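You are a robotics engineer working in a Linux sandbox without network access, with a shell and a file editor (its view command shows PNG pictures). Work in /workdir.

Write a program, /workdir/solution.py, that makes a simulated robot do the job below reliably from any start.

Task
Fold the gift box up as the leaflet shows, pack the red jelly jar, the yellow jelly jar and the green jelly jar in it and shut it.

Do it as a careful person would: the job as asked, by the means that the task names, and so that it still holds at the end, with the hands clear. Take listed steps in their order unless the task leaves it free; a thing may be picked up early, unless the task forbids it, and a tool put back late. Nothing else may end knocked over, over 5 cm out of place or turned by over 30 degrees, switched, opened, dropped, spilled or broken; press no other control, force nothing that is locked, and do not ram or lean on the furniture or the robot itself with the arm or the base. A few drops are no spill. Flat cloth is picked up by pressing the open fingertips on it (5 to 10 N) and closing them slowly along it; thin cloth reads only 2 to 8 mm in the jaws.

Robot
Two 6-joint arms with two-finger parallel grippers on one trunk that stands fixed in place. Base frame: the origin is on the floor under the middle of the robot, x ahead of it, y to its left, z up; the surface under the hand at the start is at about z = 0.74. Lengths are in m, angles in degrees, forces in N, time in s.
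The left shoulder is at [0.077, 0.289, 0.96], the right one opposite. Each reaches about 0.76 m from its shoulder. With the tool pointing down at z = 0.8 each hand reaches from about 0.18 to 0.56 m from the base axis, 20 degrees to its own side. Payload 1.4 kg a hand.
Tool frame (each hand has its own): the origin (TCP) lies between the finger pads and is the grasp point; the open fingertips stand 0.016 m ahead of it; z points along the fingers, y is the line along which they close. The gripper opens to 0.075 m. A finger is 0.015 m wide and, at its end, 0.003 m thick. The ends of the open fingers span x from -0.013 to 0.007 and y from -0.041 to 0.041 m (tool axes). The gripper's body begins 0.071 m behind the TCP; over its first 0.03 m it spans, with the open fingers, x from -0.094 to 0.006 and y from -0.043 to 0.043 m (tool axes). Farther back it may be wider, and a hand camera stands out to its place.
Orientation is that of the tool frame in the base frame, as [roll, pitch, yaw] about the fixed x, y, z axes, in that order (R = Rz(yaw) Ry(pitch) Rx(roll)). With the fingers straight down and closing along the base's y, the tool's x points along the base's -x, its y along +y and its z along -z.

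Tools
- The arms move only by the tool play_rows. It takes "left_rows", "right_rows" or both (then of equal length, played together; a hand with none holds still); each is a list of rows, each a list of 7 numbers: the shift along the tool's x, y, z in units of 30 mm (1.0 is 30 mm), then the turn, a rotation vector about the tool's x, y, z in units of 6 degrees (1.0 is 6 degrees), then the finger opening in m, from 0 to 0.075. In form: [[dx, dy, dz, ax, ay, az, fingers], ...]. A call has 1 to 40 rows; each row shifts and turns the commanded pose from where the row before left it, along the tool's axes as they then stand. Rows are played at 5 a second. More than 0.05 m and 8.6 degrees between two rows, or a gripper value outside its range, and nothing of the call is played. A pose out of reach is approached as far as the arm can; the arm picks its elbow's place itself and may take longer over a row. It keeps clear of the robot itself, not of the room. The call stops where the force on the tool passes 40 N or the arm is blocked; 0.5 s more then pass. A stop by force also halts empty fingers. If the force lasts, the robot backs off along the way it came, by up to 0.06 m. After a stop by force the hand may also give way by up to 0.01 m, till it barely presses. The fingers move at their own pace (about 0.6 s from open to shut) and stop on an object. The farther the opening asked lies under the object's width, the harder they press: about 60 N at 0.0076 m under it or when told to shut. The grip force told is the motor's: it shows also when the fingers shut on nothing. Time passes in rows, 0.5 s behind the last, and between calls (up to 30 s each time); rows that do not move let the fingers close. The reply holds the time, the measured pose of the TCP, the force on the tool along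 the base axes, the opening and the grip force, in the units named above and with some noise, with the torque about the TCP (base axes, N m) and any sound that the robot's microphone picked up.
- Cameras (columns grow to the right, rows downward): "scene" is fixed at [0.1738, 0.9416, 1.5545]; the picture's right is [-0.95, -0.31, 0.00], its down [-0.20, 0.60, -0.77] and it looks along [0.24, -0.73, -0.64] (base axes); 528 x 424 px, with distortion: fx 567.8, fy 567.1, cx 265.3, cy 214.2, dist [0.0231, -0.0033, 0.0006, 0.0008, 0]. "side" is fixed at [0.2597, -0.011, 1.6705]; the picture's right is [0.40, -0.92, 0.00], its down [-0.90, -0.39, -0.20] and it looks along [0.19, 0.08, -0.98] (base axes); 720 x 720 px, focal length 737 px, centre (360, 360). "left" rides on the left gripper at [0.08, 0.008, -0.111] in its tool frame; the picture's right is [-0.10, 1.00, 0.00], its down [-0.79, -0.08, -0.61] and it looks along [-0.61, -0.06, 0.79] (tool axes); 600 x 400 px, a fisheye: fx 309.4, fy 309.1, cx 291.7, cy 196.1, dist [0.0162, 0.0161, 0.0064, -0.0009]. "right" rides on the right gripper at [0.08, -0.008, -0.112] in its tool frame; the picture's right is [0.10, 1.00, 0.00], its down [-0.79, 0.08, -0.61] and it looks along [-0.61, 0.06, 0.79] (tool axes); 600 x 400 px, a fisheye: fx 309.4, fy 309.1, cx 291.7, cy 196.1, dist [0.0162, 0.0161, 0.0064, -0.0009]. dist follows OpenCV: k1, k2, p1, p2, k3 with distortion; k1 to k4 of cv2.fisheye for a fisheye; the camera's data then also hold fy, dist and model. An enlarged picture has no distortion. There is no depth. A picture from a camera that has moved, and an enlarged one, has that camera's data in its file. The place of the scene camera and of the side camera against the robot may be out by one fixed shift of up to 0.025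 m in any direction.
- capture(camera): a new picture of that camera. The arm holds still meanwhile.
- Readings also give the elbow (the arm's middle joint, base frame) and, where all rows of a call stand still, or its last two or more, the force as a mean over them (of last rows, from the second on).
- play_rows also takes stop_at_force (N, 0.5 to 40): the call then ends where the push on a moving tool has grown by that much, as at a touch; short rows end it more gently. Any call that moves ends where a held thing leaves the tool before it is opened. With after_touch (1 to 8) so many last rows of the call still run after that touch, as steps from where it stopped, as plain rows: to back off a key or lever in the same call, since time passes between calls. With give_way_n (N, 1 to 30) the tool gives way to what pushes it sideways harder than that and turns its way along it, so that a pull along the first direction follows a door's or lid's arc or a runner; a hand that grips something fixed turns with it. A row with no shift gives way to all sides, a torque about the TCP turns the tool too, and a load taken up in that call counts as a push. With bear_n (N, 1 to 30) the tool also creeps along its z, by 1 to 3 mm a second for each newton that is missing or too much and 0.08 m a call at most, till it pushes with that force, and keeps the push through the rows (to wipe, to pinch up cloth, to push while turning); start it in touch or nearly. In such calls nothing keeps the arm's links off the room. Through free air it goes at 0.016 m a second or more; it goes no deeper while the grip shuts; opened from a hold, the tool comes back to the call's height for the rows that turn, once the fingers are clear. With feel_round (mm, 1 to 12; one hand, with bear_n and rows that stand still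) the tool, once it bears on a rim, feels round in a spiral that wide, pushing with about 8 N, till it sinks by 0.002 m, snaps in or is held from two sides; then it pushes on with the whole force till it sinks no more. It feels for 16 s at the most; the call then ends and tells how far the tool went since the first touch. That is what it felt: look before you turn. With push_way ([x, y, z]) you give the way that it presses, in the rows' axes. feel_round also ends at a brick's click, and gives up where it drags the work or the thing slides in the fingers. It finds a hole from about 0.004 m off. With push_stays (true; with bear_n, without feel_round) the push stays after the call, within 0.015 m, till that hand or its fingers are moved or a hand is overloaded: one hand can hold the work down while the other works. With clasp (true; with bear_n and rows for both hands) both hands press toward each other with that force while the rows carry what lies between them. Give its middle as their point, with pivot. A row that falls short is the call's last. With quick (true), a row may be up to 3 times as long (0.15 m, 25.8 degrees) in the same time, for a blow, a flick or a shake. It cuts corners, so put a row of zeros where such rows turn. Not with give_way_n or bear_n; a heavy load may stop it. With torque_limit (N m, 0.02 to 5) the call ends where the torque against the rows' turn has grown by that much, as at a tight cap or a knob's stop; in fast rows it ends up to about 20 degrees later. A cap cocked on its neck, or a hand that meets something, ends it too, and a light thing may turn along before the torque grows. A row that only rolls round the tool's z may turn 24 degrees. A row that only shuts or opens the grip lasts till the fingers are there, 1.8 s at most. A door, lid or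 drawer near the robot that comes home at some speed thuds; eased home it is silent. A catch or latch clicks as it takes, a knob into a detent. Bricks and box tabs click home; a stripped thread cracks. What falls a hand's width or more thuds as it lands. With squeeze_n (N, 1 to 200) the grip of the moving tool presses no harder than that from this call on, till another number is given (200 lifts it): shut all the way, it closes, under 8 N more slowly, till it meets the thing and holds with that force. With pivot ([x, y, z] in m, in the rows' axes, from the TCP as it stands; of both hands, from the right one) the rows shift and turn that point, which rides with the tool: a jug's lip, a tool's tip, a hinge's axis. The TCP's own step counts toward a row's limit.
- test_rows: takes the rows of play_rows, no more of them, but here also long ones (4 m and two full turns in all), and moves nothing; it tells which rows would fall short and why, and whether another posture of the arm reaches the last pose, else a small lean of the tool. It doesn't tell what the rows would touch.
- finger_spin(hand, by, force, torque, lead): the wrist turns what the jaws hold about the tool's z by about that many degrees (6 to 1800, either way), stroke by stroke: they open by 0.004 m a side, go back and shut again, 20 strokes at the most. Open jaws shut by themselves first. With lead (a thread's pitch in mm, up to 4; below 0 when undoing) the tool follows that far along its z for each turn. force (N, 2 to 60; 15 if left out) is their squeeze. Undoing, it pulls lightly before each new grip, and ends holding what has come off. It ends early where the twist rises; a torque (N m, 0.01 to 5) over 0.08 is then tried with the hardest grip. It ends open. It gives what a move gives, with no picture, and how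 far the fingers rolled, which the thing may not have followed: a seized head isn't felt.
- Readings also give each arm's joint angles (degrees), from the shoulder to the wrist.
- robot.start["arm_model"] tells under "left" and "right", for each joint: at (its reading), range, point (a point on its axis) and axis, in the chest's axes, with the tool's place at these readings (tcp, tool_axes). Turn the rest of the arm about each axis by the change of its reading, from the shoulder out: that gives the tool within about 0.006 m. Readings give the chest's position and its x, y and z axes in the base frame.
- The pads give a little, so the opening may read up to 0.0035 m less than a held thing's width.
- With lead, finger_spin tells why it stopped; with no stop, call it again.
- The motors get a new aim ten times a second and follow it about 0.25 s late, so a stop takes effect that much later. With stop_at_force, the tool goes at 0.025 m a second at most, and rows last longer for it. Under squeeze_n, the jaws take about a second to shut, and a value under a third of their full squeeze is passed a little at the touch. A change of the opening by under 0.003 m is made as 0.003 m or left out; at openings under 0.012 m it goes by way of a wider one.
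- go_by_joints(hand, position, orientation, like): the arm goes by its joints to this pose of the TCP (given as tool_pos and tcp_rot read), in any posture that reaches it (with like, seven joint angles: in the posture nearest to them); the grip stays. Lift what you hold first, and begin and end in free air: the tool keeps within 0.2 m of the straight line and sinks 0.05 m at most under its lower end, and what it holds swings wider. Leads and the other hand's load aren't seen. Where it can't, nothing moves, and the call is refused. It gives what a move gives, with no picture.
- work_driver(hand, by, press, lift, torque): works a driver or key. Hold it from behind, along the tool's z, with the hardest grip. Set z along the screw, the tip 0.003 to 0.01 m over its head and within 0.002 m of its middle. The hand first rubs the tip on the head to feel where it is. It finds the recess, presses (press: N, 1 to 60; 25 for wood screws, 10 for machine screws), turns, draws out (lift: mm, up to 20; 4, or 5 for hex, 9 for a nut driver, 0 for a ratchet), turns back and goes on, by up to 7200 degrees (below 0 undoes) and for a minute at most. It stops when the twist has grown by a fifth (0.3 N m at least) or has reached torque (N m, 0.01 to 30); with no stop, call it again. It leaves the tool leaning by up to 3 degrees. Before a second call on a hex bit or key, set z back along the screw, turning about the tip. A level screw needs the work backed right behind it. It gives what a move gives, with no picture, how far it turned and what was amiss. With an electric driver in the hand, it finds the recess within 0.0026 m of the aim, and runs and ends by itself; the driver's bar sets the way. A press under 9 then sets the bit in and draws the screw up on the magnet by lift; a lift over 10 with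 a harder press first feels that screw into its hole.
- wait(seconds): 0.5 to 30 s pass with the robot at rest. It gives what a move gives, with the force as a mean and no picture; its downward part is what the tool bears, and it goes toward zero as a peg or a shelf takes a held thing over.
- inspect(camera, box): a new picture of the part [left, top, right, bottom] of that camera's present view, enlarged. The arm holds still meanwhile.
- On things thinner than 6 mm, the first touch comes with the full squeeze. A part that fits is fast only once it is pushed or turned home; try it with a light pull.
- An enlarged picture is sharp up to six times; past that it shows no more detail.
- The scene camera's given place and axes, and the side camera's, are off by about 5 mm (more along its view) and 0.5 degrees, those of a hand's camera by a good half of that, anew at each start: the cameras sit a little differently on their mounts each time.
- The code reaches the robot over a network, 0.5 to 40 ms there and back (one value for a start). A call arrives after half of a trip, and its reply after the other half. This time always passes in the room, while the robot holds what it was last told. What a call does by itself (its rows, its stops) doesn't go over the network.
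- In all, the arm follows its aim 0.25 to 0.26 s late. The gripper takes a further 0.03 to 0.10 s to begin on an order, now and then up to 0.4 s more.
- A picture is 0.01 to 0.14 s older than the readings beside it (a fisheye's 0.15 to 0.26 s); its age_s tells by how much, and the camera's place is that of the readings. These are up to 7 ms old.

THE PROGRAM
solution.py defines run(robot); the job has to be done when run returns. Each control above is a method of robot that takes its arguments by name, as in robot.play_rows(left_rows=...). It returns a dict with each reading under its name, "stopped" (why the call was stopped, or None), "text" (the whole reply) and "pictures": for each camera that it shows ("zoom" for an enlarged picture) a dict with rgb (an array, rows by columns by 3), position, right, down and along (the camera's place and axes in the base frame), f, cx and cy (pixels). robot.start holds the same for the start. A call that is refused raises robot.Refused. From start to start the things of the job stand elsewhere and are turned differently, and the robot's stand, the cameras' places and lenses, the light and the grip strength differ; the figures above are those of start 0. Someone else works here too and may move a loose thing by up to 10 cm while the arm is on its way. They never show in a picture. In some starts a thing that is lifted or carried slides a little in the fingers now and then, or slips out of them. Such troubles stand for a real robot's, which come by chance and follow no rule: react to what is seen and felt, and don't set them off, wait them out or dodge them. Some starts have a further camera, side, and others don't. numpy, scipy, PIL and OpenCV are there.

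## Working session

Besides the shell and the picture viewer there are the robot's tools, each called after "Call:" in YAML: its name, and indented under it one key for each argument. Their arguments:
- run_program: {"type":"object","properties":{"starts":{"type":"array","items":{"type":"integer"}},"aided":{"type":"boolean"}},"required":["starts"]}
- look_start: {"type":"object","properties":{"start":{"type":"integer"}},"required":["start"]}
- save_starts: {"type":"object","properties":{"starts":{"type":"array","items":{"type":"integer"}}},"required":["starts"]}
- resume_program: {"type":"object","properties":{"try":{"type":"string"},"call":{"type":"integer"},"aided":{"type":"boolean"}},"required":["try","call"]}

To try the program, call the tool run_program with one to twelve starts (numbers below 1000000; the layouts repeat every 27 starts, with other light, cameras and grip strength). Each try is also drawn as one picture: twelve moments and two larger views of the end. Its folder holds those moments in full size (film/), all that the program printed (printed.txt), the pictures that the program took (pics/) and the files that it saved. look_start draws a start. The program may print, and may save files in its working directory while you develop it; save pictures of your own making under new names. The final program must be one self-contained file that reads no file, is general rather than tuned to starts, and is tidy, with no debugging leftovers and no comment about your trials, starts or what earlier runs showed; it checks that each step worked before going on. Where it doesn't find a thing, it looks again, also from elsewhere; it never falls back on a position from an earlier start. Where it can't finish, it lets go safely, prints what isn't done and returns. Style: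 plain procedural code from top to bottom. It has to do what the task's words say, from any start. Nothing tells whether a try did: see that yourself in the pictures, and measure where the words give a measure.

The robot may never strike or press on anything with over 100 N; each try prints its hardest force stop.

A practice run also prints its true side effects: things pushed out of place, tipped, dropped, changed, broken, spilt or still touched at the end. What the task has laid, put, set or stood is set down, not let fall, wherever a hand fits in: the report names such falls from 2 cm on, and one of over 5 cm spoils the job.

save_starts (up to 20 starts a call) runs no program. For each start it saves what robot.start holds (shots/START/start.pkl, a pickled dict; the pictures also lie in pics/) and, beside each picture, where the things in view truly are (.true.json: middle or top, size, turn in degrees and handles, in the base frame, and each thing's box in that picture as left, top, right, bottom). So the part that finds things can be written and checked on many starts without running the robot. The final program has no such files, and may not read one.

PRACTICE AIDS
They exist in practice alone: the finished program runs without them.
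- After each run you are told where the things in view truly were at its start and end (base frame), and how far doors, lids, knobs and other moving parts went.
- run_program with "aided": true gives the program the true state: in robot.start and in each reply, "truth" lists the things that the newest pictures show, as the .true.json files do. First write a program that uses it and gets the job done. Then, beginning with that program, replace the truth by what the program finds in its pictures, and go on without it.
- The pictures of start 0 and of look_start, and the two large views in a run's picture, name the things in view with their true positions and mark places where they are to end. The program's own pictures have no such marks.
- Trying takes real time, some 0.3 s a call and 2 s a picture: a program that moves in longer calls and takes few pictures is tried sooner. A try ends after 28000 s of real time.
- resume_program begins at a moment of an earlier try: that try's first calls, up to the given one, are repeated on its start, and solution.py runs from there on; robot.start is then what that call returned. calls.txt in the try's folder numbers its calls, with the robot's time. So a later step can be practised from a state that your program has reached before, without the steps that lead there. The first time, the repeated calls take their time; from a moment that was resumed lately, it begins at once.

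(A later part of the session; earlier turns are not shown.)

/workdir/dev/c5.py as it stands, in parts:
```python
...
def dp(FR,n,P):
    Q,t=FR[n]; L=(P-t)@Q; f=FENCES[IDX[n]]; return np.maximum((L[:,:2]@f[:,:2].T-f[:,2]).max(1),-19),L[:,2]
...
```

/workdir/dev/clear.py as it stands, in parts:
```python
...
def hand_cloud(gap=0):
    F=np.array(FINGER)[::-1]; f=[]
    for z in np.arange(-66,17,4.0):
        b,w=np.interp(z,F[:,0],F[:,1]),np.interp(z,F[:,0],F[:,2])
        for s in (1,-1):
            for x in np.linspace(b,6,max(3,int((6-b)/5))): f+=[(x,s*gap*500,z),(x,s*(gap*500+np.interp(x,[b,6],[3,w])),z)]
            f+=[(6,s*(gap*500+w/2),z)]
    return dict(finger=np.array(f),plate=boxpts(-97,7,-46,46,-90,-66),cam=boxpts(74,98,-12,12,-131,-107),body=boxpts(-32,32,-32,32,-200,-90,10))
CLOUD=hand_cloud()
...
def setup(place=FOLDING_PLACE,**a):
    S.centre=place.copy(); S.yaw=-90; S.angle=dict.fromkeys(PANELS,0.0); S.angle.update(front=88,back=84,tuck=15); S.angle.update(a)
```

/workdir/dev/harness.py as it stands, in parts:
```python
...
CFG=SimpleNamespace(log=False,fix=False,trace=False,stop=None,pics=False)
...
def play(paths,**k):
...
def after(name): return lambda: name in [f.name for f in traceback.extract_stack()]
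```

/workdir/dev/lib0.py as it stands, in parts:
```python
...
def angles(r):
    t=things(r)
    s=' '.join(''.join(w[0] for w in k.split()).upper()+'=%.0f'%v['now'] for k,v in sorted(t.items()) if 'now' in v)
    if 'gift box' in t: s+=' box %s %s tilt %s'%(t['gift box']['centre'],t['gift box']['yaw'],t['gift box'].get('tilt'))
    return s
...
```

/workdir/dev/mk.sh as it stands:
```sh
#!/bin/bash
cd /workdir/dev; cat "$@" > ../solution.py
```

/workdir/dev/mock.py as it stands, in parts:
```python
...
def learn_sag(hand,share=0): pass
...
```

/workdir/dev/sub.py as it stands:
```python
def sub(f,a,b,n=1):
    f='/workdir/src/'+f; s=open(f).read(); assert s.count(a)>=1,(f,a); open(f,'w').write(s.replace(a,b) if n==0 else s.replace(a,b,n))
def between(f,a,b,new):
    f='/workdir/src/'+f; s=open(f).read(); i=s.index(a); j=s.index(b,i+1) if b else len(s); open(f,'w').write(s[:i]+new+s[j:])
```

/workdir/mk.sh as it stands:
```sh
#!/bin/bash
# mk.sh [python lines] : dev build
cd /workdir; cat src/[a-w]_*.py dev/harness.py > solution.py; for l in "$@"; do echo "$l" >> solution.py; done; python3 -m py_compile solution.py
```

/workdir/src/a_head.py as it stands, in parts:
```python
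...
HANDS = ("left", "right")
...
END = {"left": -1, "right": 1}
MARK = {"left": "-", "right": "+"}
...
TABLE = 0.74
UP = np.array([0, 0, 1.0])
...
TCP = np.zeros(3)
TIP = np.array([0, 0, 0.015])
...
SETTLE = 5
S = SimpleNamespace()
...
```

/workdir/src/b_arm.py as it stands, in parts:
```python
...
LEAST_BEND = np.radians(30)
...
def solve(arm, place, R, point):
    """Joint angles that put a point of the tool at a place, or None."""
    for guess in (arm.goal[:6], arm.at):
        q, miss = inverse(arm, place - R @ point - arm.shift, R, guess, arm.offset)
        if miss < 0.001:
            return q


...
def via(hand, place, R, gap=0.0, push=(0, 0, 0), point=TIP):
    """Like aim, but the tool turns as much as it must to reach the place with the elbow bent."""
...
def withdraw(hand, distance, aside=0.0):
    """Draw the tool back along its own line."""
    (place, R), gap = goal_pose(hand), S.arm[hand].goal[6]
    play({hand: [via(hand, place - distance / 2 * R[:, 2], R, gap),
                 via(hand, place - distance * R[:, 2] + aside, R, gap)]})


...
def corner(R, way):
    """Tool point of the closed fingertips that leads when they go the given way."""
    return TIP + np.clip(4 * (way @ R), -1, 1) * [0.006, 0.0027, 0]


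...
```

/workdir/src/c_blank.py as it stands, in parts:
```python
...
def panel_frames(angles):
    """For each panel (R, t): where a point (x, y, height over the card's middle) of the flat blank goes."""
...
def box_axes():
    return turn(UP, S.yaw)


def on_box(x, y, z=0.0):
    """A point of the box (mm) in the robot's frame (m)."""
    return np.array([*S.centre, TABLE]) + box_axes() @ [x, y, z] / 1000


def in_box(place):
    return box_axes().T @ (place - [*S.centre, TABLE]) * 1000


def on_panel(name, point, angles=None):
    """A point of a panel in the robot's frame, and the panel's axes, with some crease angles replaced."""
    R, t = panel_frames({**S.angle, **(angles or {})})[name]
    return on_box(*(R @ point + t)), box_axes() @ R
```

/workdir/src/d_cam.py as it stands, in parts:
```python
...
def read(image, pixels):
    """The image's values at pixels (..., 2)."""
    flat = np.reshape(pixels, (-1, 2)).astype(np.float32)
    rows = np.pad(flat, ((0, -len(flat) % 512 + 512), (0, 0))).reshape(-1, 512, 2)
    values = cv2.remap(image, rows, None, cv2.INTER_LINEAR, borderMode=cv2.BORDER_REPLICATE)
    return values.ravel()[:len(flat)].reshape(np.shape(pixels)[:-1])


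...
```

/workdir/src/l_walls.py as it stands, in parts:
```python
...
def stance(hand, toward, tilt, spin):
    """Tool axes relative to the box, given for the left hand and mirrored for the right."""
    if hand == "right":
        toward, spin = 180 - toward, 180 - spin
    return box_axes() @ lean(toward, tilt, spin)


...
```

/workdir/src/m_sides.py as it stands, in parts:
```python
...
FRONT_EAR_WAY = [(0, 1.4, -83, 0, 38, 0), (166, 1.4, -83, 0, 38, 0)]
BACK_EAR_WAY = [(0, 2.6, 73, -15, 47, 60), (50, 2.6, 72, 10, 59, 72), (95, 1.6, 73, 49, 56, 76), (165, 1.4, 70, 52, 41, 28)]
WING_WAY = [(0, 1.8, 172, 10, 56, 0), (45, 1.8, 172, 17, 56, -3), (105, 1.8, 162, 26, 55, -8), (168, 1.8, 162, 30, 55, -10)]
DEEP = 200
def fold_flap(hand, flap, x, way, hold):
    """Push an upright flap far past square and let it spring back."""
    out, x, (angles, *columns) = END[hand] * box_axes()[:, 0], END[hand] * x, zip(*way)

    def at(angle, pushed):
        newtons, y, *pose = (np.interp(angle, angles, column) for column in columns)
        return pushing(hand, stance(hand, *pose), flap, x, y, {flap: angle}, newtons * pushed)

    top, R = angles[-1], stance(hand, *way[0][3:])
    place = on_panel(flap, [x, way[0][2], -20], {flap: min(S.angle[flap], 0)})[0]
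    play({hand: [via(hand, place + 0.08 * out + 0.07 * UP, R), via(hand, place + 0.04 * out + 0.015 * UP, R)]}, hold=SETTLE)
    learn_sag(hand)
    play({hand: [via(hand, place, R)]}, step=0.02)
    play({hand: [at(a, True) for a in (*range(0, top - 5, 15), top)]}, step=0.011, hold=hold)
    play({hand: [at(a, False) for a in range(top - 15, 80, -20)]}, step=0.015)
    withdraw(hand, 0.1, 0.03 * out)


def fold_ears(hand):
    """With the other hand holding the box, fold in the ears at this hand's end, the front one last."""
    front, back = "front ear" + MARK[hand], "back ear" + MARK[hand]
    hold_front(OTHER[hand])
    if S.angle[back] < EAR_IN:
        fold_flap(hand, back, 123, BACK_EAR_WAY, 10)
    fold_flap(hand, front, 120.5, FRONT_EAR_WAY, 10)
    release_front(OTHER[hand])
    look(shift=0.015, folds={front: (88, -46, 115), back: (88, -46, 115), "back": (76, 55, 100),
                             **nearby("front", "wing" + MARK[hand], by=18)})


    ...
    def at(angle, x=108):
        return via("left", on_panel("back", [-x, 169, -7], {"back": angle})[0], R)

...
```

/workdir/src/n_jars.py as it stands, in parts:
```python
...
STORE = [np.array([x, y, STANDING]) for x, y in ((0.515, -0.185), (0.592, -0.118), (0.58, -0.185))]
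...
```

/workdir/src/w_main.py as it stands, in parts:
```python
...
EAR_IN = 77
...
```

```bash
cd /workdir && cat > pair.sh <<'EOF'
#!/bin/bash
cd /workdir; d=$(ls -d runs/${1}* | tail -1); grep -v '^ *$' $d/printed.txt | sed -E 's/^ +//; s#[a-z_]+:[0-9]+/##g; s/ +/ /g' | awk '/^[0-9]+ [a-z_]+:[0-9]+ /{if(h)print h; h=$0; next} /^[a-z_]+:[0-9]+ /{sub(/^[a-z_]+:[0-9]+ /,""); sub(/ [lr] F\[.*/,""); print h" || "$0; h=""; next} {if(h)print h; h=""; print}' | cut -c1-190
EOF
chmod +x pair.sh; ./pair.sh 107
```

```text
resumed 104_start7_283 503.4_276.5_398.6_993.3_267.8_-400.1_990.7 503.4_276.4_398.4_993.2_267.8_-400.1_990.7
#22 place_box | c [415. 87.] -90.1 | | err [-0.7 -0.7] 0.1 sh 0.99 
@296 t526
302 fold_flap:1289 r [204. 74. 92.] lag[ 1. -0. 3.] F[-3. -0. 0.] o0.0 || fr=90 | c [416. 87.] -90.4
304 fold_flap:1289 r [164. 75. 34.] lag[ 1. 0. -1.] F[-2. 0. 0.] o0.0 || | c [416. 87.] -90.4
306 fold_flap:1291 r [122. 77. 21.] lag[-1. 3. 1.] F[-3. -1. 2.] o0.0 || | c [416. 87.] -90.4
308 fold_flap:1292 r [123. 54. 22.] lag[ 1. 2. -2.] F[ 3. 1. -1.] o0.0 || bkE+=8 | c [416. 87.] -90.5
310 fold_flap:1292 r [122. 49. 23.] lag[ 2. 5. -2.] F[ 2. 0. -1.] o0.0 || bk=88 bkE+=15 | c [414. 87.] -90.5 TILT 1
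312 fold_flap:1292 r [119. 42. 25.] lag[ 3. 6. -1.] F[ 3. 0. -1.] o0.0 || fr=92 bkE+=25 | c [414. 87.] -90.6 TILT 2
314 fold_flap:1292 r [114. 34. 27.] lag[ 3. 4. -1.] F[ 2. -0. -0.] o0.0 || lid=3 bkE+=41 | c [414. 87.] -90.5 TILT 2
316 fold_flap:1292 r [106. 29. 28.] lag[ 2. 3. -1.] F[ 1. -0. -1.] o0.0 || lid=-2 bkE+=60 | c [414. 87.] -90.5
318 fold_flap:1292 r [101. 26. 27.] lag[ 5. 3. -3.] F[ 2. -2. -1.] o0.0 || bk=93 lid=3 bkE+=67 | c [415. 89.] -89.7 TILT 2
320 fold_flap:1292 r [94. 22. 25.] lag[ 7. 2. -4.] F[ 1. -2. -0.] o0.0 || bk=87 lid=-1 bkE+=78 wing+=39 | c [416. 91.] -88.7 TILT 1
322 fold_flap:1292 r [81. 25. 26.] lag[2. 5. 0.] F[ 1. -1. -1.] o0.0 || bk=81 bkE+=98 wing+=77 | c [416. 91.] -88.7
324 fold_flap:1292 r [76. 27. 24.] lag[ 4. 3. -1.] F[ 0. -2. -0.] o0.0 || lid=1 bkE+=113 wing+=105 | c [416. 91.] -88.7
326 fold_flap:1292 r [68. 32. 23.] lag[ 3. 2. -1.] F[-2. -1. -0.] o0.0 || bk=75 bkE+=131 wing+=111 | c [416. 91.] -88.8
328 fold_flap:1292 r [60. 38. 22.] lag[ 2. 2. -0.] F[-2. -2. 0.] o0.0 || bk=67 bkE+=145 wing+=57 | c [417. 90.] -89.0
330 fold_flap:1292 r [58. 46. 19.] lag[ 1. 1. -1.] F[-1. -1. 1.] o0.0 || bkE+=160 | c [417. 90.] -89.1
332 fold_flap:1293 r [63. 32. 16.] lag[ 2. 0. -2.] F[ 0. 0. -1.] o0.0 || bkE+=139 | c [417. 90.] -89.3
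334 fold_flap:1293 r [74. 27. 19.] lag[ 3. 1. -2.] F[0. 1. 0.] o0.0 || bkE+=120 | c [417. 90.] -89.3
336 fold_flap:1293 r [83. 21. 21.] lag[ 2. 2. -1.] F[ 1. 1. -0.] o0.0 || bkE+=101 | c [417. 90.] -89.6
338 fold_flap:1293 r [94. 23. 26.] lag[ 2. 1. -0.] F[0. 0. 1.] o0.0 || bkE+=83 | c [417. 90.] -89.6
340 withdraw:300 r [123. -9. 52.] lag[ 2. -1. -2.] F[ 0. 0. -2.] o0.0 || bkE+=81 | c [417. 90.] -89.5
342 withdraw:300 r [183. -36. 80.] lag[ 3. 1. -2.] F[ 0. 1. -1.] o0.0 || | c [416. 89.] -89.7
```

```bash
cd /workdir && sed -i 's/body=boxpts(-32,32,-32,32,-200,-90,10)/body=boxpts(-78,-10,-34,34,-200,-90,10)/' dev/clear.py && cat > dev/c9.py <<'EOF'
import sys
__name__='x'; exec(open('/workdir/dev/c5.py').read())
FI=CLOUD['finger']; PL=np.vstack([CLOUD['plate'][::2],CLOUD['cam'][::2],CLOUD['body'][::3]]); ALL=np.vstack([FI,PL]); NF=len(FI); SHAFT=FI[:,2]<4
NAMES=['self','wing','lid','back','front','fear','jar','table','room']; WANT=np.array([1,24,14,8,10,8,20,14,10.])
def mk(a0,rest,stations):
    out=[(a0,rest,-20,40,15,0),(a0,rest,-20,20,7,0),(a0,rest,-20,0,0,0),(a0,rest,-10,0,0,0)]
    for a,l,load in stations: out+=[(a,a,-1,0,0,0),(a,a-l,-1,0,0,load)]
    return out
PH={1:((0,70),mk(0,0,[(15,7,9),(30,15,11),(45,15,10),(60,10,10),(70,5,10)])),2:((28,90,165),mk(28,28,[(45,8,8),(60,12,10),(75,12,10),(90,10,6),(110,10,0),(135,10,-8),(163,3,-15)]))}
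def ev2(ph,K,x=123,show=False):
    A,CASES=PH[ph]; K=np.array(K,float).reshape(-1,4); rows=[]; J=np.array([in_box(j)[:2] for j in STORE]); bk0=S.angle['back']
    for a,act,off,dx,dz,load in CASES:
        y,*st=[np.interp(a,A,c) for c in K.T]; ik=load==0 and (off>-5 and a in(15,45,70,90,163) or dx==0 and off==-20)
        ang={**S.angle,'back':bk0+load*(y-51)/22}; room=[30]
        for hand in (HANDS if ik else HANDS[1:]):
            R=stance(hand,*st); e=END[hand]; fl='back ear'+MARK[hand]; FR=panel_frames({**ang,fl:act}); RR,t=FR[fl]
            place=on_box(*(RR@[e*x,y,off]+t+[e*dx,0,dz])); p=place-R@(corner(R,box_axes()@RR[:,2]) if off>-5 else TIP)
            if ik:
                sh=np.r_[0.01,-0.05,0]*(hand=='left')*(S.centre[1]>.06); q=solve(S.arm[hand],p+sh,R,TCP); room.append(-10 if q is None else np.degrees(min((q-S.arm[hand].range[:,0]).min(),(S.arm[hand].range[:,1]-q).min(),q[2]-LEAST_BEND)))
        P=((p+ALL@R.T/1000)-[*S.centre,TABLE])@box_axes()*1000
        o,h=dp(FR,'back ear+',P[:NF]); ear=np.maximum(o,-h)[SHAFT].min()
        cj=min(np.hypot(np.maximum(np.hypot(*(P[:,:2]-j).T)-20,0),np.maximum(P[:,2]-42,0)).min() for j in J)
        rows.append([ear]+[np.hypot(np.maximum(o,0),h).min() for o,h in [dp(FR,n,P) for n in O]]+[cj,min(P[NF:,2].min(),P[:NF,2].min()+7),min(room)])
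    rows=np.array(rows).T
    if show:
        print(np.int32(np.round(K)).tolist()); print('   cmd   ',np.array(CASES)[:,0].astype(int)); print('   act   ',np.array(CASES)[:,1].astype(int))
        for n,r in zip(NAMES,rows):
            if r.min()<28: print('   %-6s'%n,np.int32(np.round(np.minimum(r,99))))
    return rows
def cost(ph,v):
    K=v.reshape(-1,4); r=ev2(ph,K); d=np.maximum(WANT[:,None]-r,0)/np.array([2,8,8,6,8,8,8,6,6.])[:,None]
    return (d**2).sum()+4e-4*(np.diff(K[:,1:],axis=0)**2).sum()+2e-3*(np.diff(K[:,0])**2).sum()+(np.maximum(67-K[:,0],0)**2).sum()+0.01*(np.maximum(K[:,0]-72,0)**2).sum()
setup(np.array([0.412,0.085]),back=83,**{'front ear+':-9,'front ear-':-9})
if len(sys.argv)>1:
    ph=int(sys.argv[1]); rng=np.random.default_rng(0)
    m=np.array({1:[[72,-10,52,65],[72,15,60,75]],2:[[76,30,54,-20],[72,35,46,-25],[68,39,38,-28.]]}[ph],float).ravel(); sg=np.tile([2,10,5,20.],len(m)//4)
    for g in range(30):
        X=m+sg*rng.normal(size=(40,len(m))); c=np.array([cost(ph,v) for v in X]); E=X[c.argsort()[:9]]; sg=0.75*sg+0.25*np.sqrt(((E-m)**2).mean(0)); m=E.mean(0)
    print(sys.argv[1:],'%.2f'%cost(ph,m)); ev2(ph,m,show=True)
    if ph==2: ev2(2,[[84,15,54,-20],[70,26,46,-27],[66,30,42,-30]],show=True)
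EOF
export OMP_NUM_THREADS=1; rm /tmp/o_*; time (for a in 1 2; do python3 dev/c9.py $a > "/tmp/o_$a.txt" & done; wait); cat /tmp/o_*.txt
```

```text
['1'] 1.25
[[80, -1, 50, 72], [73, 14, 66, 82]]
   cmd    [ 0  0  0  0 15 15 30 30 45 45 60 60 70 70]
   act    [ 0  0  0  0 15  8 30 15 45 30 60 50 70 65]
   self   [32 14  9  1  0  2  3  2  5  4  7  7  9  8]
   wing   [57 43 24 22 24 28 26 32 26 32 26 31 25 27]
   back   [74 55 36 34 32 33 29 32 27 30 25 26 24 24]
   jar    [17 20 18 22 23 22 25 22 30 23 32 25 33 28]
   table  [46 38 31 32 32 31 31 28 30 26 24 19 21 15]
   room   [30 30 30 30 30 30 30 30 27 30 30 30 24 30]
['2'] 2.93
[[86, 26, 62, -15], [79, 20, 56, -22], [72, 38, 41, -26]]
   cmd    [ 28  28  28  28  45  45  60  60  75  75  90  90 110 110 135 135 163 163]
   act    [ 28  28  28  28  45  37  60  48  75  63  90  80 110 100 135 125 163 160]
   self   [33 18  5  2  1  1  1  1  2  3  3  1  5  3  9  8  6  9]
   wing   [48 37 27 29 35 29 38 26 38 24 32 27 31 33 29 37 24 31]
   lid    [81 61 41 37 36 36 35 35 37 35 38 38 37 39 30 36 22 31]
   back   [75 55 35 32 32 31 31 31 29 30 27 28 26 27 20 22 11 13]
   front  [82 62 49 45 44 45 42 44 39 40 33 36 22 27 11 17 10 14]
   fear   [84 68 52 47 40 37 36 33 31 28 25 25 15 18  9 14 12 14]
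   jar    [49 35 24 32 37 41 39 42 40 42 42 42 53 52 69 65 90 88]
   table  [38 30 23 24 26 21 29 22 31 24 30 27 28 28 27 30 27 29]
[[84, 15, 54, -20], [70, 26, 46, -27], [66, 30, 42, -30]]
   cmd    [ 28  28  28  28  45  45  60  60  75  75  90  90 110 110 135 135 163 163]
   act    [ 28  28  28  28  45  37  60  48  75  63  90  80 110 100 135 125 163 160]
   self   [34 18  5  3 -2 -1 -2 -2 -3 -4  0 -3  4  1  8  7  6  8]
   wing   [45 34 22 26 31 15 31 16 30 19 32 25 30 32 26 36 18 29]
   lid    [80 60 40 37 35 35 37 34 40 38 41 41 37 40 30 35 19 29]
   back   [74 54 34 31 31 30 30 30 30 30 29 30 26 27 20 21 11 13]
   front  [89 73 59 59 47 46 39 39 33 33 25 26 18 21 10 13  8 11]
   fear   [99 86 70 65 50 48 40 38 29 28 19 20 12 15  7  9  9 11]
   jar    [41 21  5 10 23 24 33 31 44 40 53 50 59 58 68 64 77 76]
   table  [50 42 35 36 33 29 31 25 27 23 23 21 22 22 21 23 21 23]
   room   [30 30 21 30 23 30 30 30 30 30 25 30 30 30 30 30 28 30]
real	0m54.308s
user	1m23.914s
sys	0m0.173s
```

```bash
cd /workdir && cat > /tmp/e.py <<'EOF'
exec(open('/workdir/dev/sub.py').read())
sub('m_sides.py','''BACK_EAR_WAY = [(0, 2.6, 73, -15, 47, 60), (50, 2.6, 72, 10, 59, 72), (95, 1.6, 73, 49, 56, 76), (165, 1.4, 70, 52, 41, 28)]
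''','''BACK_EAR_START = [(0, 2.6, 78, -3, 50, 72), (72, 2.2, 73, 14, 65, 82)]
BACK_EAR_WAY = [(30, 1.6, 85, 26, 61, -15), (90, 1.4, 78, 22, 55, -22), (165, 1.4, 71, 38, 41, -26)]
''')
between('m_sides.py','    top, R = angles[-1]','def fold_ears','''    top, R = angles[-1], stance(hand, *way[0][3:])
    place = on_panel(flap, [x, way[0][2], -20], {flap: min(S.angle[flap], angles[0])})[0]
    play({hand: [via(hand, place + 0.08 * out + 0.07 * UP, R), via(hand, place + 0.04 * out + 0.015 * UP, R)]}, hold=SETTLE)
    learn_sag(hand)
    play({hand: [via(hand, place, R)]}, step=0.02)
    play({hand: [at(a, True) for a in (*range(angles[0], top - 5, 15), top)]}, step=0.011, hold=hold)
    S.angle[flap] = 0.55 * (top - 14)
    play({hand: [at(a, False) for a in np.arange(top - 15, S.angle[flap], -20)]}, step=0.015)
    withdraw(hand, 0.1, 0.03 * out)


''')
sub('m_sides.py','"""Push an upright flap far past square and let it spring back."""','"""Push an upright flap round, far past where it is to stay, and let it spring back."""')
sub('m_sides.py','''    if S.angle[back] < EAR_IN:
''','''    if S.angle[back] < 22:
        fold_flap(hand, back, 123, BACK_EAR_START, 3)
    if S.angle[back] < EAR_IN:
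''')
EOF
python3 /tmp/e.py; cat > dev/x7.py <<'EOF'
_ff=fold_flap
def fold_flap(hand,flap,*a):
    CFG.trace=True; CFG.log=True
    try: _ff(hand,flap,*a)
    finally: CFG.trace=False; CFG.log=False
CFG.stop=lambda: after('roll_side')() and False or (after('fold_ears')() and S.angle['front ear-']>40 and not print(' '*2100))
EOF
./mk.sh "$(cat dev/x7.py)"
```

```text
(no output)
```

Call:
resume_program:
  try: "104_start7"
  call: 283
  aided: true

```text
start 7: the program ran to its end; ended at 670 s after 110 calls; force stops 0; side effects: none; picture: runs/108_start7/film.png
truly, at the start (base frame, m): gift box middle [0.503, 0.073, 0.741], turned 0.0 degrees; red jelly jar middle [0.437, -0.158, 0.761], turned -177.0 degrees; gift box inside top [0.503, 0.077, 0.742], turned 0.0 degrees; yellow jelly jar middle [0.372, -0.193, 0.761], turned -75.0 degrees; green jelly jar middle [0.565, -0.156, 0.761], turned 11.0 degrees; gift box left inner wall middle [0.321, 0.073, 0.741], turned to -0.0 degrees (shut 90.0, open 0.0); gift box left wall top middle [0.352, 0.073, 0.741], turned to -0.0 degrees (shut 90.0, open 0.0); gift box left outer wall middle [0.383, 0.073, 0.741], turned to 0.0 degrees (shut 90.0, open 0.0); gift box left back ear middle [0.393, 0.151, 0.741], turned to -0.0 degrees (shut 90.0, open 0.0); gift box left front ear middle [0.392, -0.005, 0.741], turned to -0.0 degrees (shut 90.0, open 0.0); gift box left lid wing middle [0.4, 0.233, 0.741], turned to -0.0 degrees (shut 90.0, open 0.0); gift box front wall middle [0.503, -0.007, 0.741], turned to -0.0 degrees (shut 90.0, open 0.0); gift box back wall middle [0.503, 0.153, 0.741], turned to 0.0 degrees (shut 90.0, open 0.0); gift box lid middle [0.504, 0.232, 0.741], turned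 to -0.0 degrees (shut 90.0, open 0.0); gift box tuck flap middle [0.504, 0.307, 0.741], turned to 0.0 degrees (shut 90.0, open 0.0); gift box right front ear middle [0.614, -0.006, 0.741], turned to -0.0 degrees (shut 90.0, open 0.0)
truly, at the end (base frame, m): gift box middle [0.432, 0.033, 0.741], turned -90.0 degrees; red jelly jar middle [0.516, -0.189, 0.761], turned 177.0 degrees; gift box inside top [0.436, 0.033, 0.742], turned -90.0 degrees; yellow jelly jar middle [0.593, -0.119, 0.761], turned -91.0 degrees; green jelly jar middle [0.582, -0.19, 0.761], turned 7.0 degrees; gift box left inner wall middle [0.43, 0.215, 0.741], turned to -0.0 degrees (shut 90.0, open 0.0); gift box left wall top middle [0.43, 0.184, 0.741], turned to 0.0 degrees (shut 90.0, open 0.0); gift box left front ear middle [0.401, 0.12, 0.769], turned to 92.8 degrees (shut 90.0, open 0.0); gift box left outer wall middle [0.431, 0.153, 0.741], turned to 0.1 degrees (shut 90.0, open 0.0); gift box right inner wall middle [0.433, -0.149, 0.742], turned to -0.0 degrees (shut 90.0, open 0.0); gift box left lid wing middle [0.53, 0.138, 0.839], turned to 0.3 degrees (shut 90.0, open 0.0); cross bar middle [0.408, 0.689, 0.748], turned 0.0 degrees; gift box left back ear middle [0.474, 0.12, 0.775], turned to 93.2 degrees (shut 90.0, open 0.0); gift box right wall top middle [0.433, -0.119, 0.742], turned to -0.0 degrees (shut 90.0, open 0.0); gift box right front ear middle [0.403, -0.055, 0.769], turned to 92.7 degrees (shut 90.0, open 0.0); gift box right outer wall middle [0.433, -0.087, 0.741], turned to 0.5 degrees (shut 90.0, open 0.0)
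truly, parts that move: gift box left inner wall turns from 90 (shut) to 0 (open) degrees: -0 at the start, -0 to -0 on the way, -0 at the end; gift box left wall top turns from 90 (shut) to 0 (open) degrees: -0 at the start, -0 to -0 on the way, 0 at the end; gift box left outer wall turns from 90 (shut) to 0 (open) degrees: 0 at the start, 0 to 0.1 on the way, 0.1 at the end; gift box left back ear turns from 90 (shut) to 0 (open) degrees: -0 at the start, -0.8 to 169 on the way, 93.2 at the end; gift box left front ear turns from 90 (shut) to 0 (open) degrees: -0 at the start, -9.5 to 167.5 on the way, 92.8 at the end; gift box left lid wing turns from 90 (shut) to 0 (open) degrees: -0 at the start, -0 to 0.3 on the way, 0.3 at the end; gift box front wall turns from 90 (shut) to 0 (open) degrees: -0 at the start, -0 to 90.2 on the way, 88.1 at the end; gift box back wall turns from 90 (shut) to 0 (open) degrees: 0 at the start, 0 to 85.8 on the way, 63.6 at the end
 [-95. -20.  30.] lag[-2.  0. -1.] F[ 0. -1.  0.] o0.0
      fold_flap:1968/fold_flap:1295 frE-=94 | c [430.  37.] -89.2 l F[ 0. -1.  0.] o0.0
      385 withdraw:300 l [-186.  -20.  112.] lag[-1.  1.  2.] F[ 0. -0. -0.] o0.0
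      fold_flap:1296/withdraw:300  | c [430.  37.] -89.4 l F[ 0. -0. -0.] o0.0
#25 fold_ears fr=87 | c [431.  37.] -89.3 |  | err [-0.3  0.8] 0.4  sh 0.99 3s
      @393 t670
```

```bash
cd /workdir && ./pair.sh 108 | grep -v withdraw
```

```text
resumed 104_start7_283 503.4_276.5_398.6_993.3_267.8_-400.1_990.7 503.4_276.4_398.4_993.2_267.8_-400.1_990.7
#22 place_box | c [414. 89.] -89.9 | | err [-1. -0.9] 0.1 sh 0.98 
@296 t526
302 fold_flap:1290 r [162. 75. 40.] lag[-1. 0. 0.] F[-0. 0. 0.] o0.0 || | c [416. 89.] -89.8
304 fold_flap:1292 r [122. 79. 26.] lag[-0. 4. 1.] F[-2. -0. 1.] o0.0 || | c [416. 89.] -89.8
306 fold_flap:1293 r [101. 25. 25.] lag[ 2. 1. -3.] F[ 2. -1. -1.] o0.0 || bk=89 bkE+=72 | c [416. 89.] -89.9
308 fold_flap:1295 r [121. 45. 26.] lag[ 3. 4. -1.] F[-1. -1. -0.] o0.0 || bk=86 bkE+=35 | c [416. 89.] -90.0
312 fold_flap:1290 r [169. 57. 50.] lag[1. 2. 1.] F[ 0. -1. 1.] o0.0 || | c [416. 89.] -89.8
314 fold_flap:1292 r [127. 59. 35.] lag[-1. 3. 0.] F[-1. -1. 1.] o0.0 || | c [416. 89.] -89.9
316 fold_flap:1293 r [50. 44. 23.] lag[ 0. 0. -2.] F[-0. -1. 1.] o0.0 || bk=71 bkE+=163 | c [416. 89.] -89.9
318 fold_flap:1295 r [96. 23. 26.] lag[ 3. 0. -2.] F[ 1. 1. -2.] o0.0 || bkE+=90 | c [416. 89.] -89.9
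322 fold_flap:1290 r [158. -80. 45.] lag[ 1. -2. -2.] F[ 0. -1. 0.] o0.0 || | c [416. 89.] -89.8
324 fold_flap:1292 r [115. -73. 34.] lag[-2. 4. 2.] F[-1. -1. 0.] o0.0 || | c [416. 89.] -89.9
326 fold_flap:1293 r [ 64. -40. 30.] lag[ 3. 8. -0.] F[ 2. -2. -1.] o0.0 || frE+=167 | c [416. 88.] -90.5
328 fold_flap:1295 r [ 98. -22. 30.] lag[ 4. -1. -1.] F[ 2. 1. -0.] o0.0 || frE+=94 | c [417. 88.] -90.3
#23 fold_ears | c [416. 88.] -90.3 | | err [0.3 0.1] 0.1 sh 1.00 2s
@338 t586
#24 place_box | c [429. 36.] -89.6 | | err [-0.2 -0.1] 0.3 sh 1.00 
@351 t610
357 fold_flap:1290 l [-161. 80. 34.] lag[ 2. 0. -0.] F[-2. -0. -0.] o0.0 || fr=90 | c [429. 37.] -89.0
359 fold_flap:1292 l [-123. 79. 19.] lag[-1. 0. -1.] F[ 3. 0. -2.] o0.0 || | c [429. 37.] -89.0
361 fold_flap:1293 l [-103. 35. 33.] lag[-4. 5. -1.] F[ 2. 2. -2.] o0.0 || bk=92 bkE-=56 | c [429. 37.] -89.0
363 fold_flap:1295 l [-121. 49. 33.] lag[-3. 3. 3.] F[-1. -0. 0.] o0.0 || bk=86 bkE-=26 | c [429. 37.] -89.0
367 fold_flap:1290 l [-168. 61. 48.] lag[-0. -1. 0.] F[-0. -0. 0.] o0.0 || | c [429. 37.] -89.2
369 fold_flap:1292 l [-129. 63. 34.] lag[-0. 1. 1.] F[1. 0. 1.] o0.0 || | c [429. 37.] -89.1
371 fold_flap:1293 l [-51. 50. 27.] lag[-1. 3. 1.] F[-1. 1. 0.] o0.0 || bk=63 bkE-=169 | c [429. 37.] -89.3
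373 fold_flap:1295 l [-96. 32. 35.] lag[-3. 3. 1.] F[ 0. -0. 1.] o0.0 || bkE-=93 | c [429. 37.] -89.2
377 fold_flap:1290 l [-158. -76. 47.] lag[-1. 1. 0.] F[0. 1. 0.] o0.0 || | c [430. 37.] -89.2
379 fold_flap:1292 l [-117. -76. 31.] lag[ 0. 0. -1.] F[-1. -0. 1.] o0.0 || | c [429. 37.] -89.1
381 fold_flap:1293 l [-62. -42. 29.] lag[-1. 6. -1.] F[0. 1. 0.] o0.0 || frE-=168 | c [430. 37.] -89.1
383 fold_flap:1295 l [-95. -20. 30.] lag[-2. 0. -1.] F[ 0. -1. 0.] o0.0 || frE-=94 | c [430. 37.] -89.2
#25 fold_ears fr=87 | c [431. 37.] -89.3 | | err [-0.3 0.8] 0.4 sh 0.99 3s
@393 t670
```

```bash
cd /workdir && ./mk.sh && echo ok; grep -E "green|Trying|!" runs/104_start6/printed.txt | cut -c1-200 | head
```

```text
ok
#8 jar green 0.04 seen [ 0.61  -0.218  0.757] true [ 0.605 -0.215  0.761] err [ 5.2 -2.7] 0
   ! 119 lay_out:1729/clear_jars:1712/store_jar:1530 ['stopped in row 2 (right hand): the held thing left the tool; the commanded pose is now the measured one']
Trying again, as a move was cut short (stopped in row 2 (right hand): the held thing left the tool; the commanded pose is now the measured one).
#11 jar green 0.04 seen [ 0.603 -0.207  0.758] true [ 0.598 -0.203  0.761] err [ 5.  -3.4] 0
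   ! 316 close_sides:1759/fold_ears:1300/fold_flap:1290 ['stopped in row 25 (right hand): the force on the tool passed its limit at 43 N (the readings are from after the stop); the commanded pose is n
Trying again, as a move was cut short (stopped in row 25 (right hand): the force on the tool passed its limit at 43 N (the readings are from after the stop); the commanded pose is now the measured one
```

Call:
run_program:
  starts: [1,5,6,10]
  aided: true

```text
start 1: the program ran to its end; ended at 1105 s after 572 calls; force stops 1, the hardest at 40 N; side effects: none; picture: runs/109_start1/film.png
truly, at the start (base frame, m): gift box middle [0.377, 0.115, 0.741], turned -95.0 degrees; red jelly jar middle [0.525, -0.103, 0.761], turned 81.0 degrees; gift box inside top [0.381, 0.115, 0.742], turned -95.0 degrees; yellow jelly jar middle [0.586, -0.174, 0.761], turned -56.0 degrees; green jelly jar middle [0.445, -0.146, 0.761], turned 115.0 degrees; gift box front wall middle [0.298, 0.122, 0.741], turned to -0.0 degrees (shut 90.0, open 0.0); gift box right inner wall middle [0.363, -0.066, 0.741], turned to -0.0 degrees (shut 90.0, open 0.0); gift box left front ear middle [0.308, 0.232, 0.741], turned to -0.0 degrees (shut 90.0, open 0.0); gift box right wall top middle [0.365, -0.035, 0.741], turned to -0.0 degrees (shut 90.0, open 0.0); gift box left outer wall middle [0.387, 0.235, 0.741], turned to -0.0 degrees (shut 90.0, open 0.0); gift box left wall top middle [0.389, 0.266, 0.741], turned to -0.0 degrees (shut 90.0, open 0.0); gift box right outer wall middle [0.368, -0.004, 0.741], turned to -0.0 degrees (shut 90.0, open 0.0); gift box right front ear middle [0.29, 0.011, 0.741], turned to -0.0 degrees (shut 90.0, open 0.0);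 gift box back wall middle [0.457, 0.109, 0.741], turned to -0.0 degrees (shut 90.0, open 0.0); gift box left inner wall middle [0.391, 0.297, 0.741], turned to -0.0 degrees (shut 90.0, open 0.0); gift box left back ear middle [0.464, 0.22, 0.741], turned to 0.0 degrees (shut 90.0, open 0.0)
truly, at the end (base frame, m): gift box middle [0.407, 0.042, 0.741], turned -87.0 degrees; red jelly jar middle [0.405, 0.088, 0.763], turned 77.0 degrees; yellow jelly jar middle [0.408, 0.041, 0.763], turned 22.0 degrees; green jelly jar middle [0.408, -0.005, 0.763], turned -175.0 degrees; gift box left wall top middle [0.403, 0.13, 0.799], turned to 90.7 degrees (shut 90.0, open 0.0); gift box left front ear middle [0.374, 0.129, 0.769], turned to 89.4 degrees (shut 90.0, open 0.0); gift box left outer wall middle [0.403, 0.133, 0.77], turned to 89.5 degrees (shut 90.0, open 0.0); gift box left inner wall middle [0.403, 0.127, 0.771], turned to 88.6 degrees (shut 90.0, open 0.0); gift box left lid wing middle [0.403, 0.121, 0.776], turned to 99.2 degrees (shut 90.0, open 0.0); gift box left back ear middle [0.431, 0.131, 0.768], turned to 89.5 degrees (shut 90.0, open 0.0); gift box right wall top middle [0.411, -0.047, 0.799], turned to 91.6 degrees (shut 90.0, open 0.0); gift box right front ear middle [0.382, -0.048, 0.769], turned to 89.4 degrees (shut 90.0, open 0.0); gift box lid middle [0.407, 0.042, 0.797], turned to 91.1 degrees (shut 90.0, open 0.0); gift box front wall middle [0.356, 0.039, 0.77], turned to 89.1 degrees (shut 90.0, open 0.0); gift box tuck flap middle [0.358, 0.039, 0.769], turned to 88.5 degrees (shut 90.0, open 0.0); gift box right outer wall middle [0.411, -0.049, 0.77], turned to 89.5 degrees (shut 90.0, open 0.0)
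truly, parts that move: gift box front wall turns from 90 (shut) to 0 (open) degrees: -0 at the start, -0 to 146 on the way, 89.1 at the end; gift box right inner wall turns from 90 (shut) to 0 (open) degrees: -0 at the start, -0 to 99.6 on the way, 87.6 at the end; gift box left front ear turns from 90 (shut) to 0 (open) degrees: -0 at the start, -18.7 to 166.8 on the way, 89.4 at the end; gift box right wall top turns from 90 (shut) to 0 (open) degrees: -0 at the start, -0 to 100.2 on the way, 91.6 at the end; gift box left outer wall turns from 90 (shut) to 0 (open) degrees: -0 at the start, -0.2 to 90.3 on the way, 89.5 at the end; gift box left wall top turns from 90 (shut) to 0 (open) degrees: -0 at the start, -0.1 to 98.4 on the way, 90.7 at the end; gift box right outer wall turns from 90 (shut) to 0 (open) degrees: -0 at the start, -0.3 to 89.9 on the way, 89.5 at the end; gift box right front ear turns from 90 (shut) to 0 (open) degrees: -0 at the start, -18.7 to 167.1 on the way, 89.4 at the end
stopped in row 15 (right hand): the held thing left the tool; the commanded pose is now the measured one']
#40 shut_lid lid=92 | c [407.  41.] -87.6 | tuck=89 | err [-1.2 -1.4] -0.3 lid+4 frE-+3 bkE-+5 sh 1.00 
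      @571 t1104
      @571 t1104
DONE
fr=90 bk=89 lid=92 tuck=46 frE+=89 bkE+=89 wing+=99 outer+=90 top+=92 inner+=88 frE-=89 bkE-=90 wing-=99 outer-=90 top-=91 inner-=89
cpu 32 real 701

start 5: the program ran to its end; ended at 1097 s after 574 calls; force stops 0; side effects: none; picture: runs/109_start5/film.png
truly, at the start (base frame, m): gift box middle [0.433, 0.043, 0.741], turned -86.0 degrees; red jelly jar middle [0.265, -0.132, 0.761], turned -5.0 degrees; gift box inside top [0.437, 0.044, 0.742], turned -86.0 degrees; yellow jelly jar middle [0.517, -0.223, 0.761], turned -99.0 degrees; green jelly jar middle [0.581, -0.099, 0.761], turned 67.0 degrees; gift box left front ear middle [0.347, 0.148, 0.741], turned to -0.0 degrees (shut 90.0, open 0.0); gift box front wall middle [0.353, 0.038, 0.741], turned to -0.0 degrees (shut 90.0, open 0.0); gift box left outer wall middle [0.424, 0.163, 0.741], turned to -0.0 degrees (shut 90.0, open 0.0); gift box left wall top middle [0.422, 0.194, 0.741], turned to 0.1 degrees (shut 90.0, open 0.0); gift box right front ear middle [0.362, -0.073, 0.741], turned to -0.0 degrees (shut 90.0, open 0.0); gift box left inner wall middle [0.42, 0.225, 0.741], turned to 0.1 degrees (shut 90.0, open 0.0); gift box right inner wall middle [0.445, -0.138, 0.741], turned to -0.0 degrees (shut 90.0, open 0.0); gift box right wall top middle [0.443, -0.108, 0.741], turned to -0.0 degrees (shut 90.0, open 0.0); gift box left back ear middle [0.503, 0.159, 0.741], turned to 0.0 degrees (shut 90.0, open 0.0); gift box back wall middle [0.512, 0.049, 0.741], turned to -0.0 degrees (shut 90.0, open 0.0); gift box right outer wall middle [0.441, -0.076, 0.741], turned to 0.0 degrees (shut 90.0, open 0.0)
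truly, at the end (base frame, m): gift box middle [0.405, 0.043, 0.741], turned -88.0 degrees; red jelly jar middle [0.403, 0.093, 0.763], turned 18.0 degrees; gift box inside top [0.409, 0.043, 0.742], turned -88.0 degrees; yellow jelly jar middle [0.403, 0.041, 0.763], turned -61.0 degrees; green jelly jar middle [0.406, -0.002, 0.763], turned 138.0 degrees; gift box left wall top middle [0.402, 0.132, 0.799], turned to 89.8 degrees (shut 90.0, open 0.0); gift box left front ear middle [0.373, 0.13, 0.769], turned to 89.4 degrees (shut 90.0, open 0.0); gift box left outer wall middle [0.402, 0.134, 0.77], turned to 89.5 degrees (shut 90.0, open 0.0); gift box left inner wall middle [0.402, 0.129, 0.771], turned to 89.5 degrees (shut 90.0, open 0.0); gift box left lid wing middle [0.402, 0.122, 0.776], turned to 99.0 degrees (shut 90.0, open 0.0); gift box left back ear middle [0.43, 0.132, 0.768], turned to 89.5 degrees (shut 90.0, open 0.0); gift box right wall top middle [0.408, -0.046, 0.799], turned to 90.4 degrees (shut 90.0, open 0.0); gift box right outer wall middle [0.408, -0.048, 0.77], turned to 89.5 degrees (shut 90.0, open 0.0); gift box lid middle [0.405, 0.043, 0.797], turned to 91.0 degrees (shut 90.0, open 0.0); gift box front wall middle [0.354, 0.041, 0.77], turned to 89.1 degrees (shut 90.0, open 0.0); gift box tuck flap middle [0.356, 0.041, 0.769], turned to 88.5 degrees (shut 90.0, open 0.0)
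truly, parts that move: gift box left front ear turns from 90 (shut) to 0 (open) degrees: -0 at the start, -12.2 to 167.7 on the way, 89.4 at the end; gift box front wall turns from 90 (shut) to 0 (open) degrees: -0 at the start, -0 to 143.9 on the way, 89.1 at the end; gift box left outer wall turns from 90 (shut) to 0 (open) degrees: -0 at the start, -0 to 90 on the way, 89.5 at the end; gift box left wall top turns from 90 (shut) to 0 (open) degrees: 0.1 at the start, 0 to 99.2 on the way, 89.8 at the end; gift box right front ear turns from 90 (shut) to 0 (open) degrees: -0 at the start, -12.2 to 167.4 on the way, 89.4 at the end; gift box left inner wall turns from 90 (shut) to 0 (open) degrees: 0.1 at the start, 0 to 107.4 on the way, 89.5 at the end; gift box right inner wall turns from 90 (shut) to 0 (open) degrees: -0 at the start, -0 to 99.5 on the way, 88.8 at the end; gift box right wall top turns from 90 (shut) to 0 (open) degrees: -0 at the start, -0 to 100.3 on the way, 90.4 at the end
:1649 ['stopped in row 6 (right hand): the held thing left the tool; the commanded pose is now the measured one']
#47 shut_lid lid=92 | c [404.  38.] -88.4 | tuck=90 | err [-0.3  0.4] 0.0 top+-4 frE-+4 sh 1.00 
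      @573 t1096
      @573 t1096
DONE
fr=90 bk=89 lid=92 tuck=42 frE+=89 bkE+=90 wing+=99 outer+=90 top+=90 inner+=89 frE-=89 bkE-=89 wing-=99 outer-=90 top-=90 inner-=90
cpu 30 real 685

start 6: the program ran to its end; ended at 1101 s after 576 calls; force stops 1, the hardest at 40 N; side effects: none; picture: runs/109_start6/film.png
truly, at the start (base frame, m): gift box middle [0.412, 0.061, 0.741], turned -83.0 degrees; red jelly jar middle [0.427, -0.188, 0.761], turned 118.0 degrees; gift box inside top [0.416, 0.061, 0.742], turned -83.0 degrees; yellow jelly jar middle [0.366, -0.116, 0.761], turned 71.0 degrees; green jelly jar middle [0.601, -0.216, 0.761], turned -92.0 degrees; gift box front wall middle [0.333, 0.05, 0.741], turned to -0.0 degrees (shut 90.0, open 0.0); gift box left front ear middle [0.32, 0.16, 0.741], turned to -0.0 degrees (shut 90.0, open 0.0); gift box right inner wall middle [0.436, -0.12, 0.741], turned to -0.0 degrees (shut 90.0, open 0.0); gift box left outer wall middle [0.397, 0.179, 0.741], turned to 0.0 degrees (shut 90.0, open 0.0); gift box right wall top middle [0.432, -0.09, 0.741], turned to -0.0 degrees (shut 90.0, open 0.0); gift box left wall top middle [0.393, 0.211, 0.741], turned to -0.0 degrees (shut 90.0, open 0.0); gift box right front ear middle [0.349, -0.059, 0.741], turned to -0.0 degrees (shut 90.0, open 0.0); gift box right outer wall middle [0.428, -0.058, 0.741], turned to 0.0 degrees (shut 90.0, open 0.0); gift box left inner wall middle [0.389, 0.241, 0.741], turned to -0.0 degrees (shut 90.0, open 0.0); gift box back wall middle [0.492, 0.071, 0.741], turned to 0.0 degrees (shut 90.0, open 0.0); gift box left back ear middle [0.476, 0.18, 0.741], turned to -0.0 degrees (shut 90.0, open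 0.0)
truly, at the end (base frame, m): gift box middle [0.401, 0.037, 0.741], turned -88.0 degrees; red jelly jar middle [0.397, 0.086, 0.763], turned -167.0 degrees; gift box inside top [0.405, 0.037, 0.742], turned -88.0 degrees; yellow jelly jar middle [0.397, 0.038, 0.763], turned 85.0 degrees; green jelly jar middle [0.399, -0.008, 0.763], turned -9.0 degrees; gift box left wall top middle [0.398, 0.126, 0.799], turned to 89.0 degrees (shut 90.0, open 0.0); gift box left front ear middle [0.369, 0.125, 0.769], turned to 89.4 degrees (shut 90.0, open 0.0); gift box left outer wall middle [0.398, 0.128, 0.77], turned to 89.5 degrees (shut 90.0, open 0.0); gift box left inner wall middle [0.398, 0.123, 0.771], turned to 90.2 degrees (shut 90.0, open 0.0); gift box left lid wing middle [0.398, 0.116, 0.776], turned to 99.1 degrees (shut 90.0, open 0.0); gift box left back ear middle [0.426, 0.126, 0.768], turned to 89.5 degrees (shut 90.0, open 0.0); cross bar middle [0.458, 0.639, 0.748], turned 0.0 degrees; gift box right wall top middle [0.403, -0.052, 0.799], turned to 89.1 degrees (shut 90.0, open 0.0); gift box lid middle [0.4, 0.037, 0.797], turned to 91.1 degrees (shut 90.0, open 0.0); gift box right outer wall middle [0.403, -0.054, 0.77], turned to 89.5 degrees (shut 90.0, open 0.0); gift box front wall middle [0.349, 0.035, 0.77], turned to 89.1 degrees (shut 90.0, open 0.0)
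truly, parts that move: gift box front wall turns from 90 (shut) to 0 (open) degrees: -0 at the start, -0 to 147.1 on the way, 89.1 at the end; gift box left front ear turns from 90 (shut) to 0 (open) degrees: -0 at the start, -21.9 to 167.1 on the way, 89.4 at the end; gift box right inner wall turns from 90 (shut) to 0 (open) degrees: -0 at the start, -0 to 104 on the way, 90.1 at the end; gift box left outer wall turns from 90 (shut) to 0 (open) degrees: 0 at the start, -0.1 to 90.3 on the way, 89.5 at the end; gift box right wall top turns from 90 (shut) to 0 (open) degrees: -0 at the start, -0 to 100.3 on the way, 89.1 at the end; gift box left wall top turns from 90 (shut) to 0 (open) degrees: -0 at the start, -0.1 to 100 on the way, 89 at the end; gift box right front ear turns from 90 (shut) to 0 (open) degrees: -0 at the start, -21.9 to 167.7 on the way, 89.4 at the end; gift box right outer wall turns from 90 (shut) to 0 (open) degrees: 0 at the start, 0 to 90.3 on the way, 89.5 at the end
 (right hand): the held thing left the tool; the commanded pose is now the measured one']
#41 shut_lid fr=88 bk=93 lid=90 | c [404.  38.] -88.1 | tuck=90 | err [-0.9  0.3] -0.5 bk-3 lid+4 frE-+3 bkE-+5 sh 1.00 
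      @575 t1100
      @575 t1100
DONE
fr=88 bk=93 lid=90 tuck=45 frE+=89 bkE+=89 wing+=99 outer+=90 top+=89 inner+=90 frE-=89 bkE-=90 wing-=99 outer-=90 top-=89 inner-=90
cpu 32 real 695

start 10: the program ran to its end; ended at 1121 s after 584 calls; force stops 0; side effects: none; picture: runs/109_start10/film.png
truly, at the start (base frame, m): gift box middle [0.501, 0.097, 0.741], turned -130.0 degrees; red jelly jar middle [0.408, -0.158, 0.761], turned -5.0 degrees; gift box inside top [0.504, 0.094, 0.742], turned -130.0 degrees; yellow jelly jar middle [0.517, -0.159, 0.761], turned -148.0 degrees; green jelly jar middle [0.659, -0.159, 0.761], turned -140.0 degrees; gift box right front ear middle [0.369, 0.062, 0.741], turned to -0.0 degrees (shut 90.0, open 0.0); gift box front wall middle [0.44, 0.148, 0.741], turned to -0.0 degrees (shut 90.0, open 0.0); gift box right outer wall middle [0.423, 0.005, 0.741], turned to 0.0 degrees (shut 90.0, open 0.0); gift box right wall top middle [0.403, -0.019, 0.741], turned to -0.0 degrees (shut 90.0, open 0.0); gift box right inner wall middle [0.383, -0.043, 0.741], turned to -0.0 degrees (shut 90.0, open 0.0); gift box left front ear middle [0.512, 0.232, 0.741], turned to -0.0 degrees (shut 90.0, open 0.0); gift box right back ear middle [0.489, -0.039, 0.741], turned to -0.0 degrees (shut 90.0, open 0.0); gift box back wall middle [0.562, 0.045, 0.741], turned to 0.0 degrees (shut 90.0, open 0.0); gift box left outer wall middle [0.578, 0.188, 0.741], turned to 0.0 degrees (shut 90.0, open 0.0); gift box left wall top middle [0.598, 0.212, 0.741], turned to -0.0 degrees (shut 90.0, open 0.0); gift box left inner wall middle [0.618, 0.236, 0.741], turned to -0.0 degrees (shut 90.0, open 0.0)
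truly, at the end (base frame, m): gift box middle [0.405, 0.042, 0.741], turned -89.0 degrees; red jelly jar middle [0.403, 0.086, 0.763], turned 20.0 degrees; gift box inside top [0.409, 0.042, 0.742], turned -89.0 degrees; yellow jelly jar middle [0.404, 0.042, 0.763], turned -75.0 degrees; green jelly jar middle [0.406, -0.004, 0.763], turned -91.0 degrees; gift box left wall top middle [0.403, 0.131, 0.799], turned to 90.3 degrees (shut 90.0, open 0.0); gift box left front ear middle [0.374, 0.13, 0.769], turned to 89.4 degrees (shut 90.0, open 0.0); gift box left outer wall middle [0.403, 0.133, 0.77], turned to 89.5 degrees (shut 90.0, open 0.0); gift box left inner wall middle [0.403, 0.128, 0.771], turned to 89.0 degrees (shut 90.0, open 0.0); gift box left lid wing middle [0.403, 0.121, 0.776], turned to 99.1 degrees (shut 90.0, open 0.0); gift box left back ear middle [0.431, 0.131, 0.768], turned to 89.5 degrees (shut 90.0, open 0.0); gift box right wall top middle [0.407, -0.047, 0.799], turned to 91.9 degrees (shut 90.0, open 0.0); gift box right front ear middle [0.378, -0.047, 0.769], turned to 89.4 degrees (shut 90.0, open 0.0); gift box lid middle [0.405, 0.042, 0.797], turned to 91.1 degrees (shut 90.0, open 0.0); gift box right outer wall middle [0.408, -0.049, 0.77], turned to 89.5 degrees (shut 90.0, open 0.0); gift box front wall middle [0.354, 0.041, 0.77], turned to 89.1 degrees (shut 90.0, open 0.0)
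truly, parts that move: gift box right front ear turns from 90 (shut) to 0 (open) degrees: -0 at the start, -27.7 to 166.3 on the way, 89.4 at the end; gift box front wall turns from 90 (shut) to 0 (open) degrees: -0 at the start, -0 to 150.1 on the way, 89.1 at the end; gift box right outer wall turns from 90 (shut) to 0 (open) degrees: 0 at the start, 0 to 90.3 on the way, 89.5 at the end; gift box right wall top turns from 90 (shut) to 0 (open) degrees: -0 at the start, -0 to 100.5 on the way, 91.9 at the end; gift box right inner wall turns from 90 (shut) to 0 (open) degrees: -0 at the start, -0 to 107 on the way, 87.4 at the end; gift box left front ear turns from 90 (shut) to 0 (open) degrees: -0 at the start, -27.7 to 168.2 on the way, 89.4 at the end; gift box right back ear turns from 90 (shut) to 0 (open) degrees: -0 at the start, -9.6 to 166.4 on the way, 89.5 at the end; gift box back wall turns from 90 (shut) to 0 (open) degrees: 0 at the start, -0.3 to 145.3 on the way, 91.3 at the end
stopped in row 6 (right hand): the held thing left the tool; the commanded pose is now the measured one']
#42 shut_lid lid=92 | c [405.  40.] -88.9 | tuck=84 | err [-1.5  0.2] -0.1 bkE++3 top+-5 frE-+4 sh 1.00 
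      @583 t1120
      @583 t1120
DONE
fr=90 bk=89 lid=92 tuck=46 frE+=89 bkE+=90 wing+=99 outer+=90 top+=92 inner+=87 frE-=89 bkE-=89 wing-=99 outer-=90 top-=90 inner-=89
cpu 34 real 708
```

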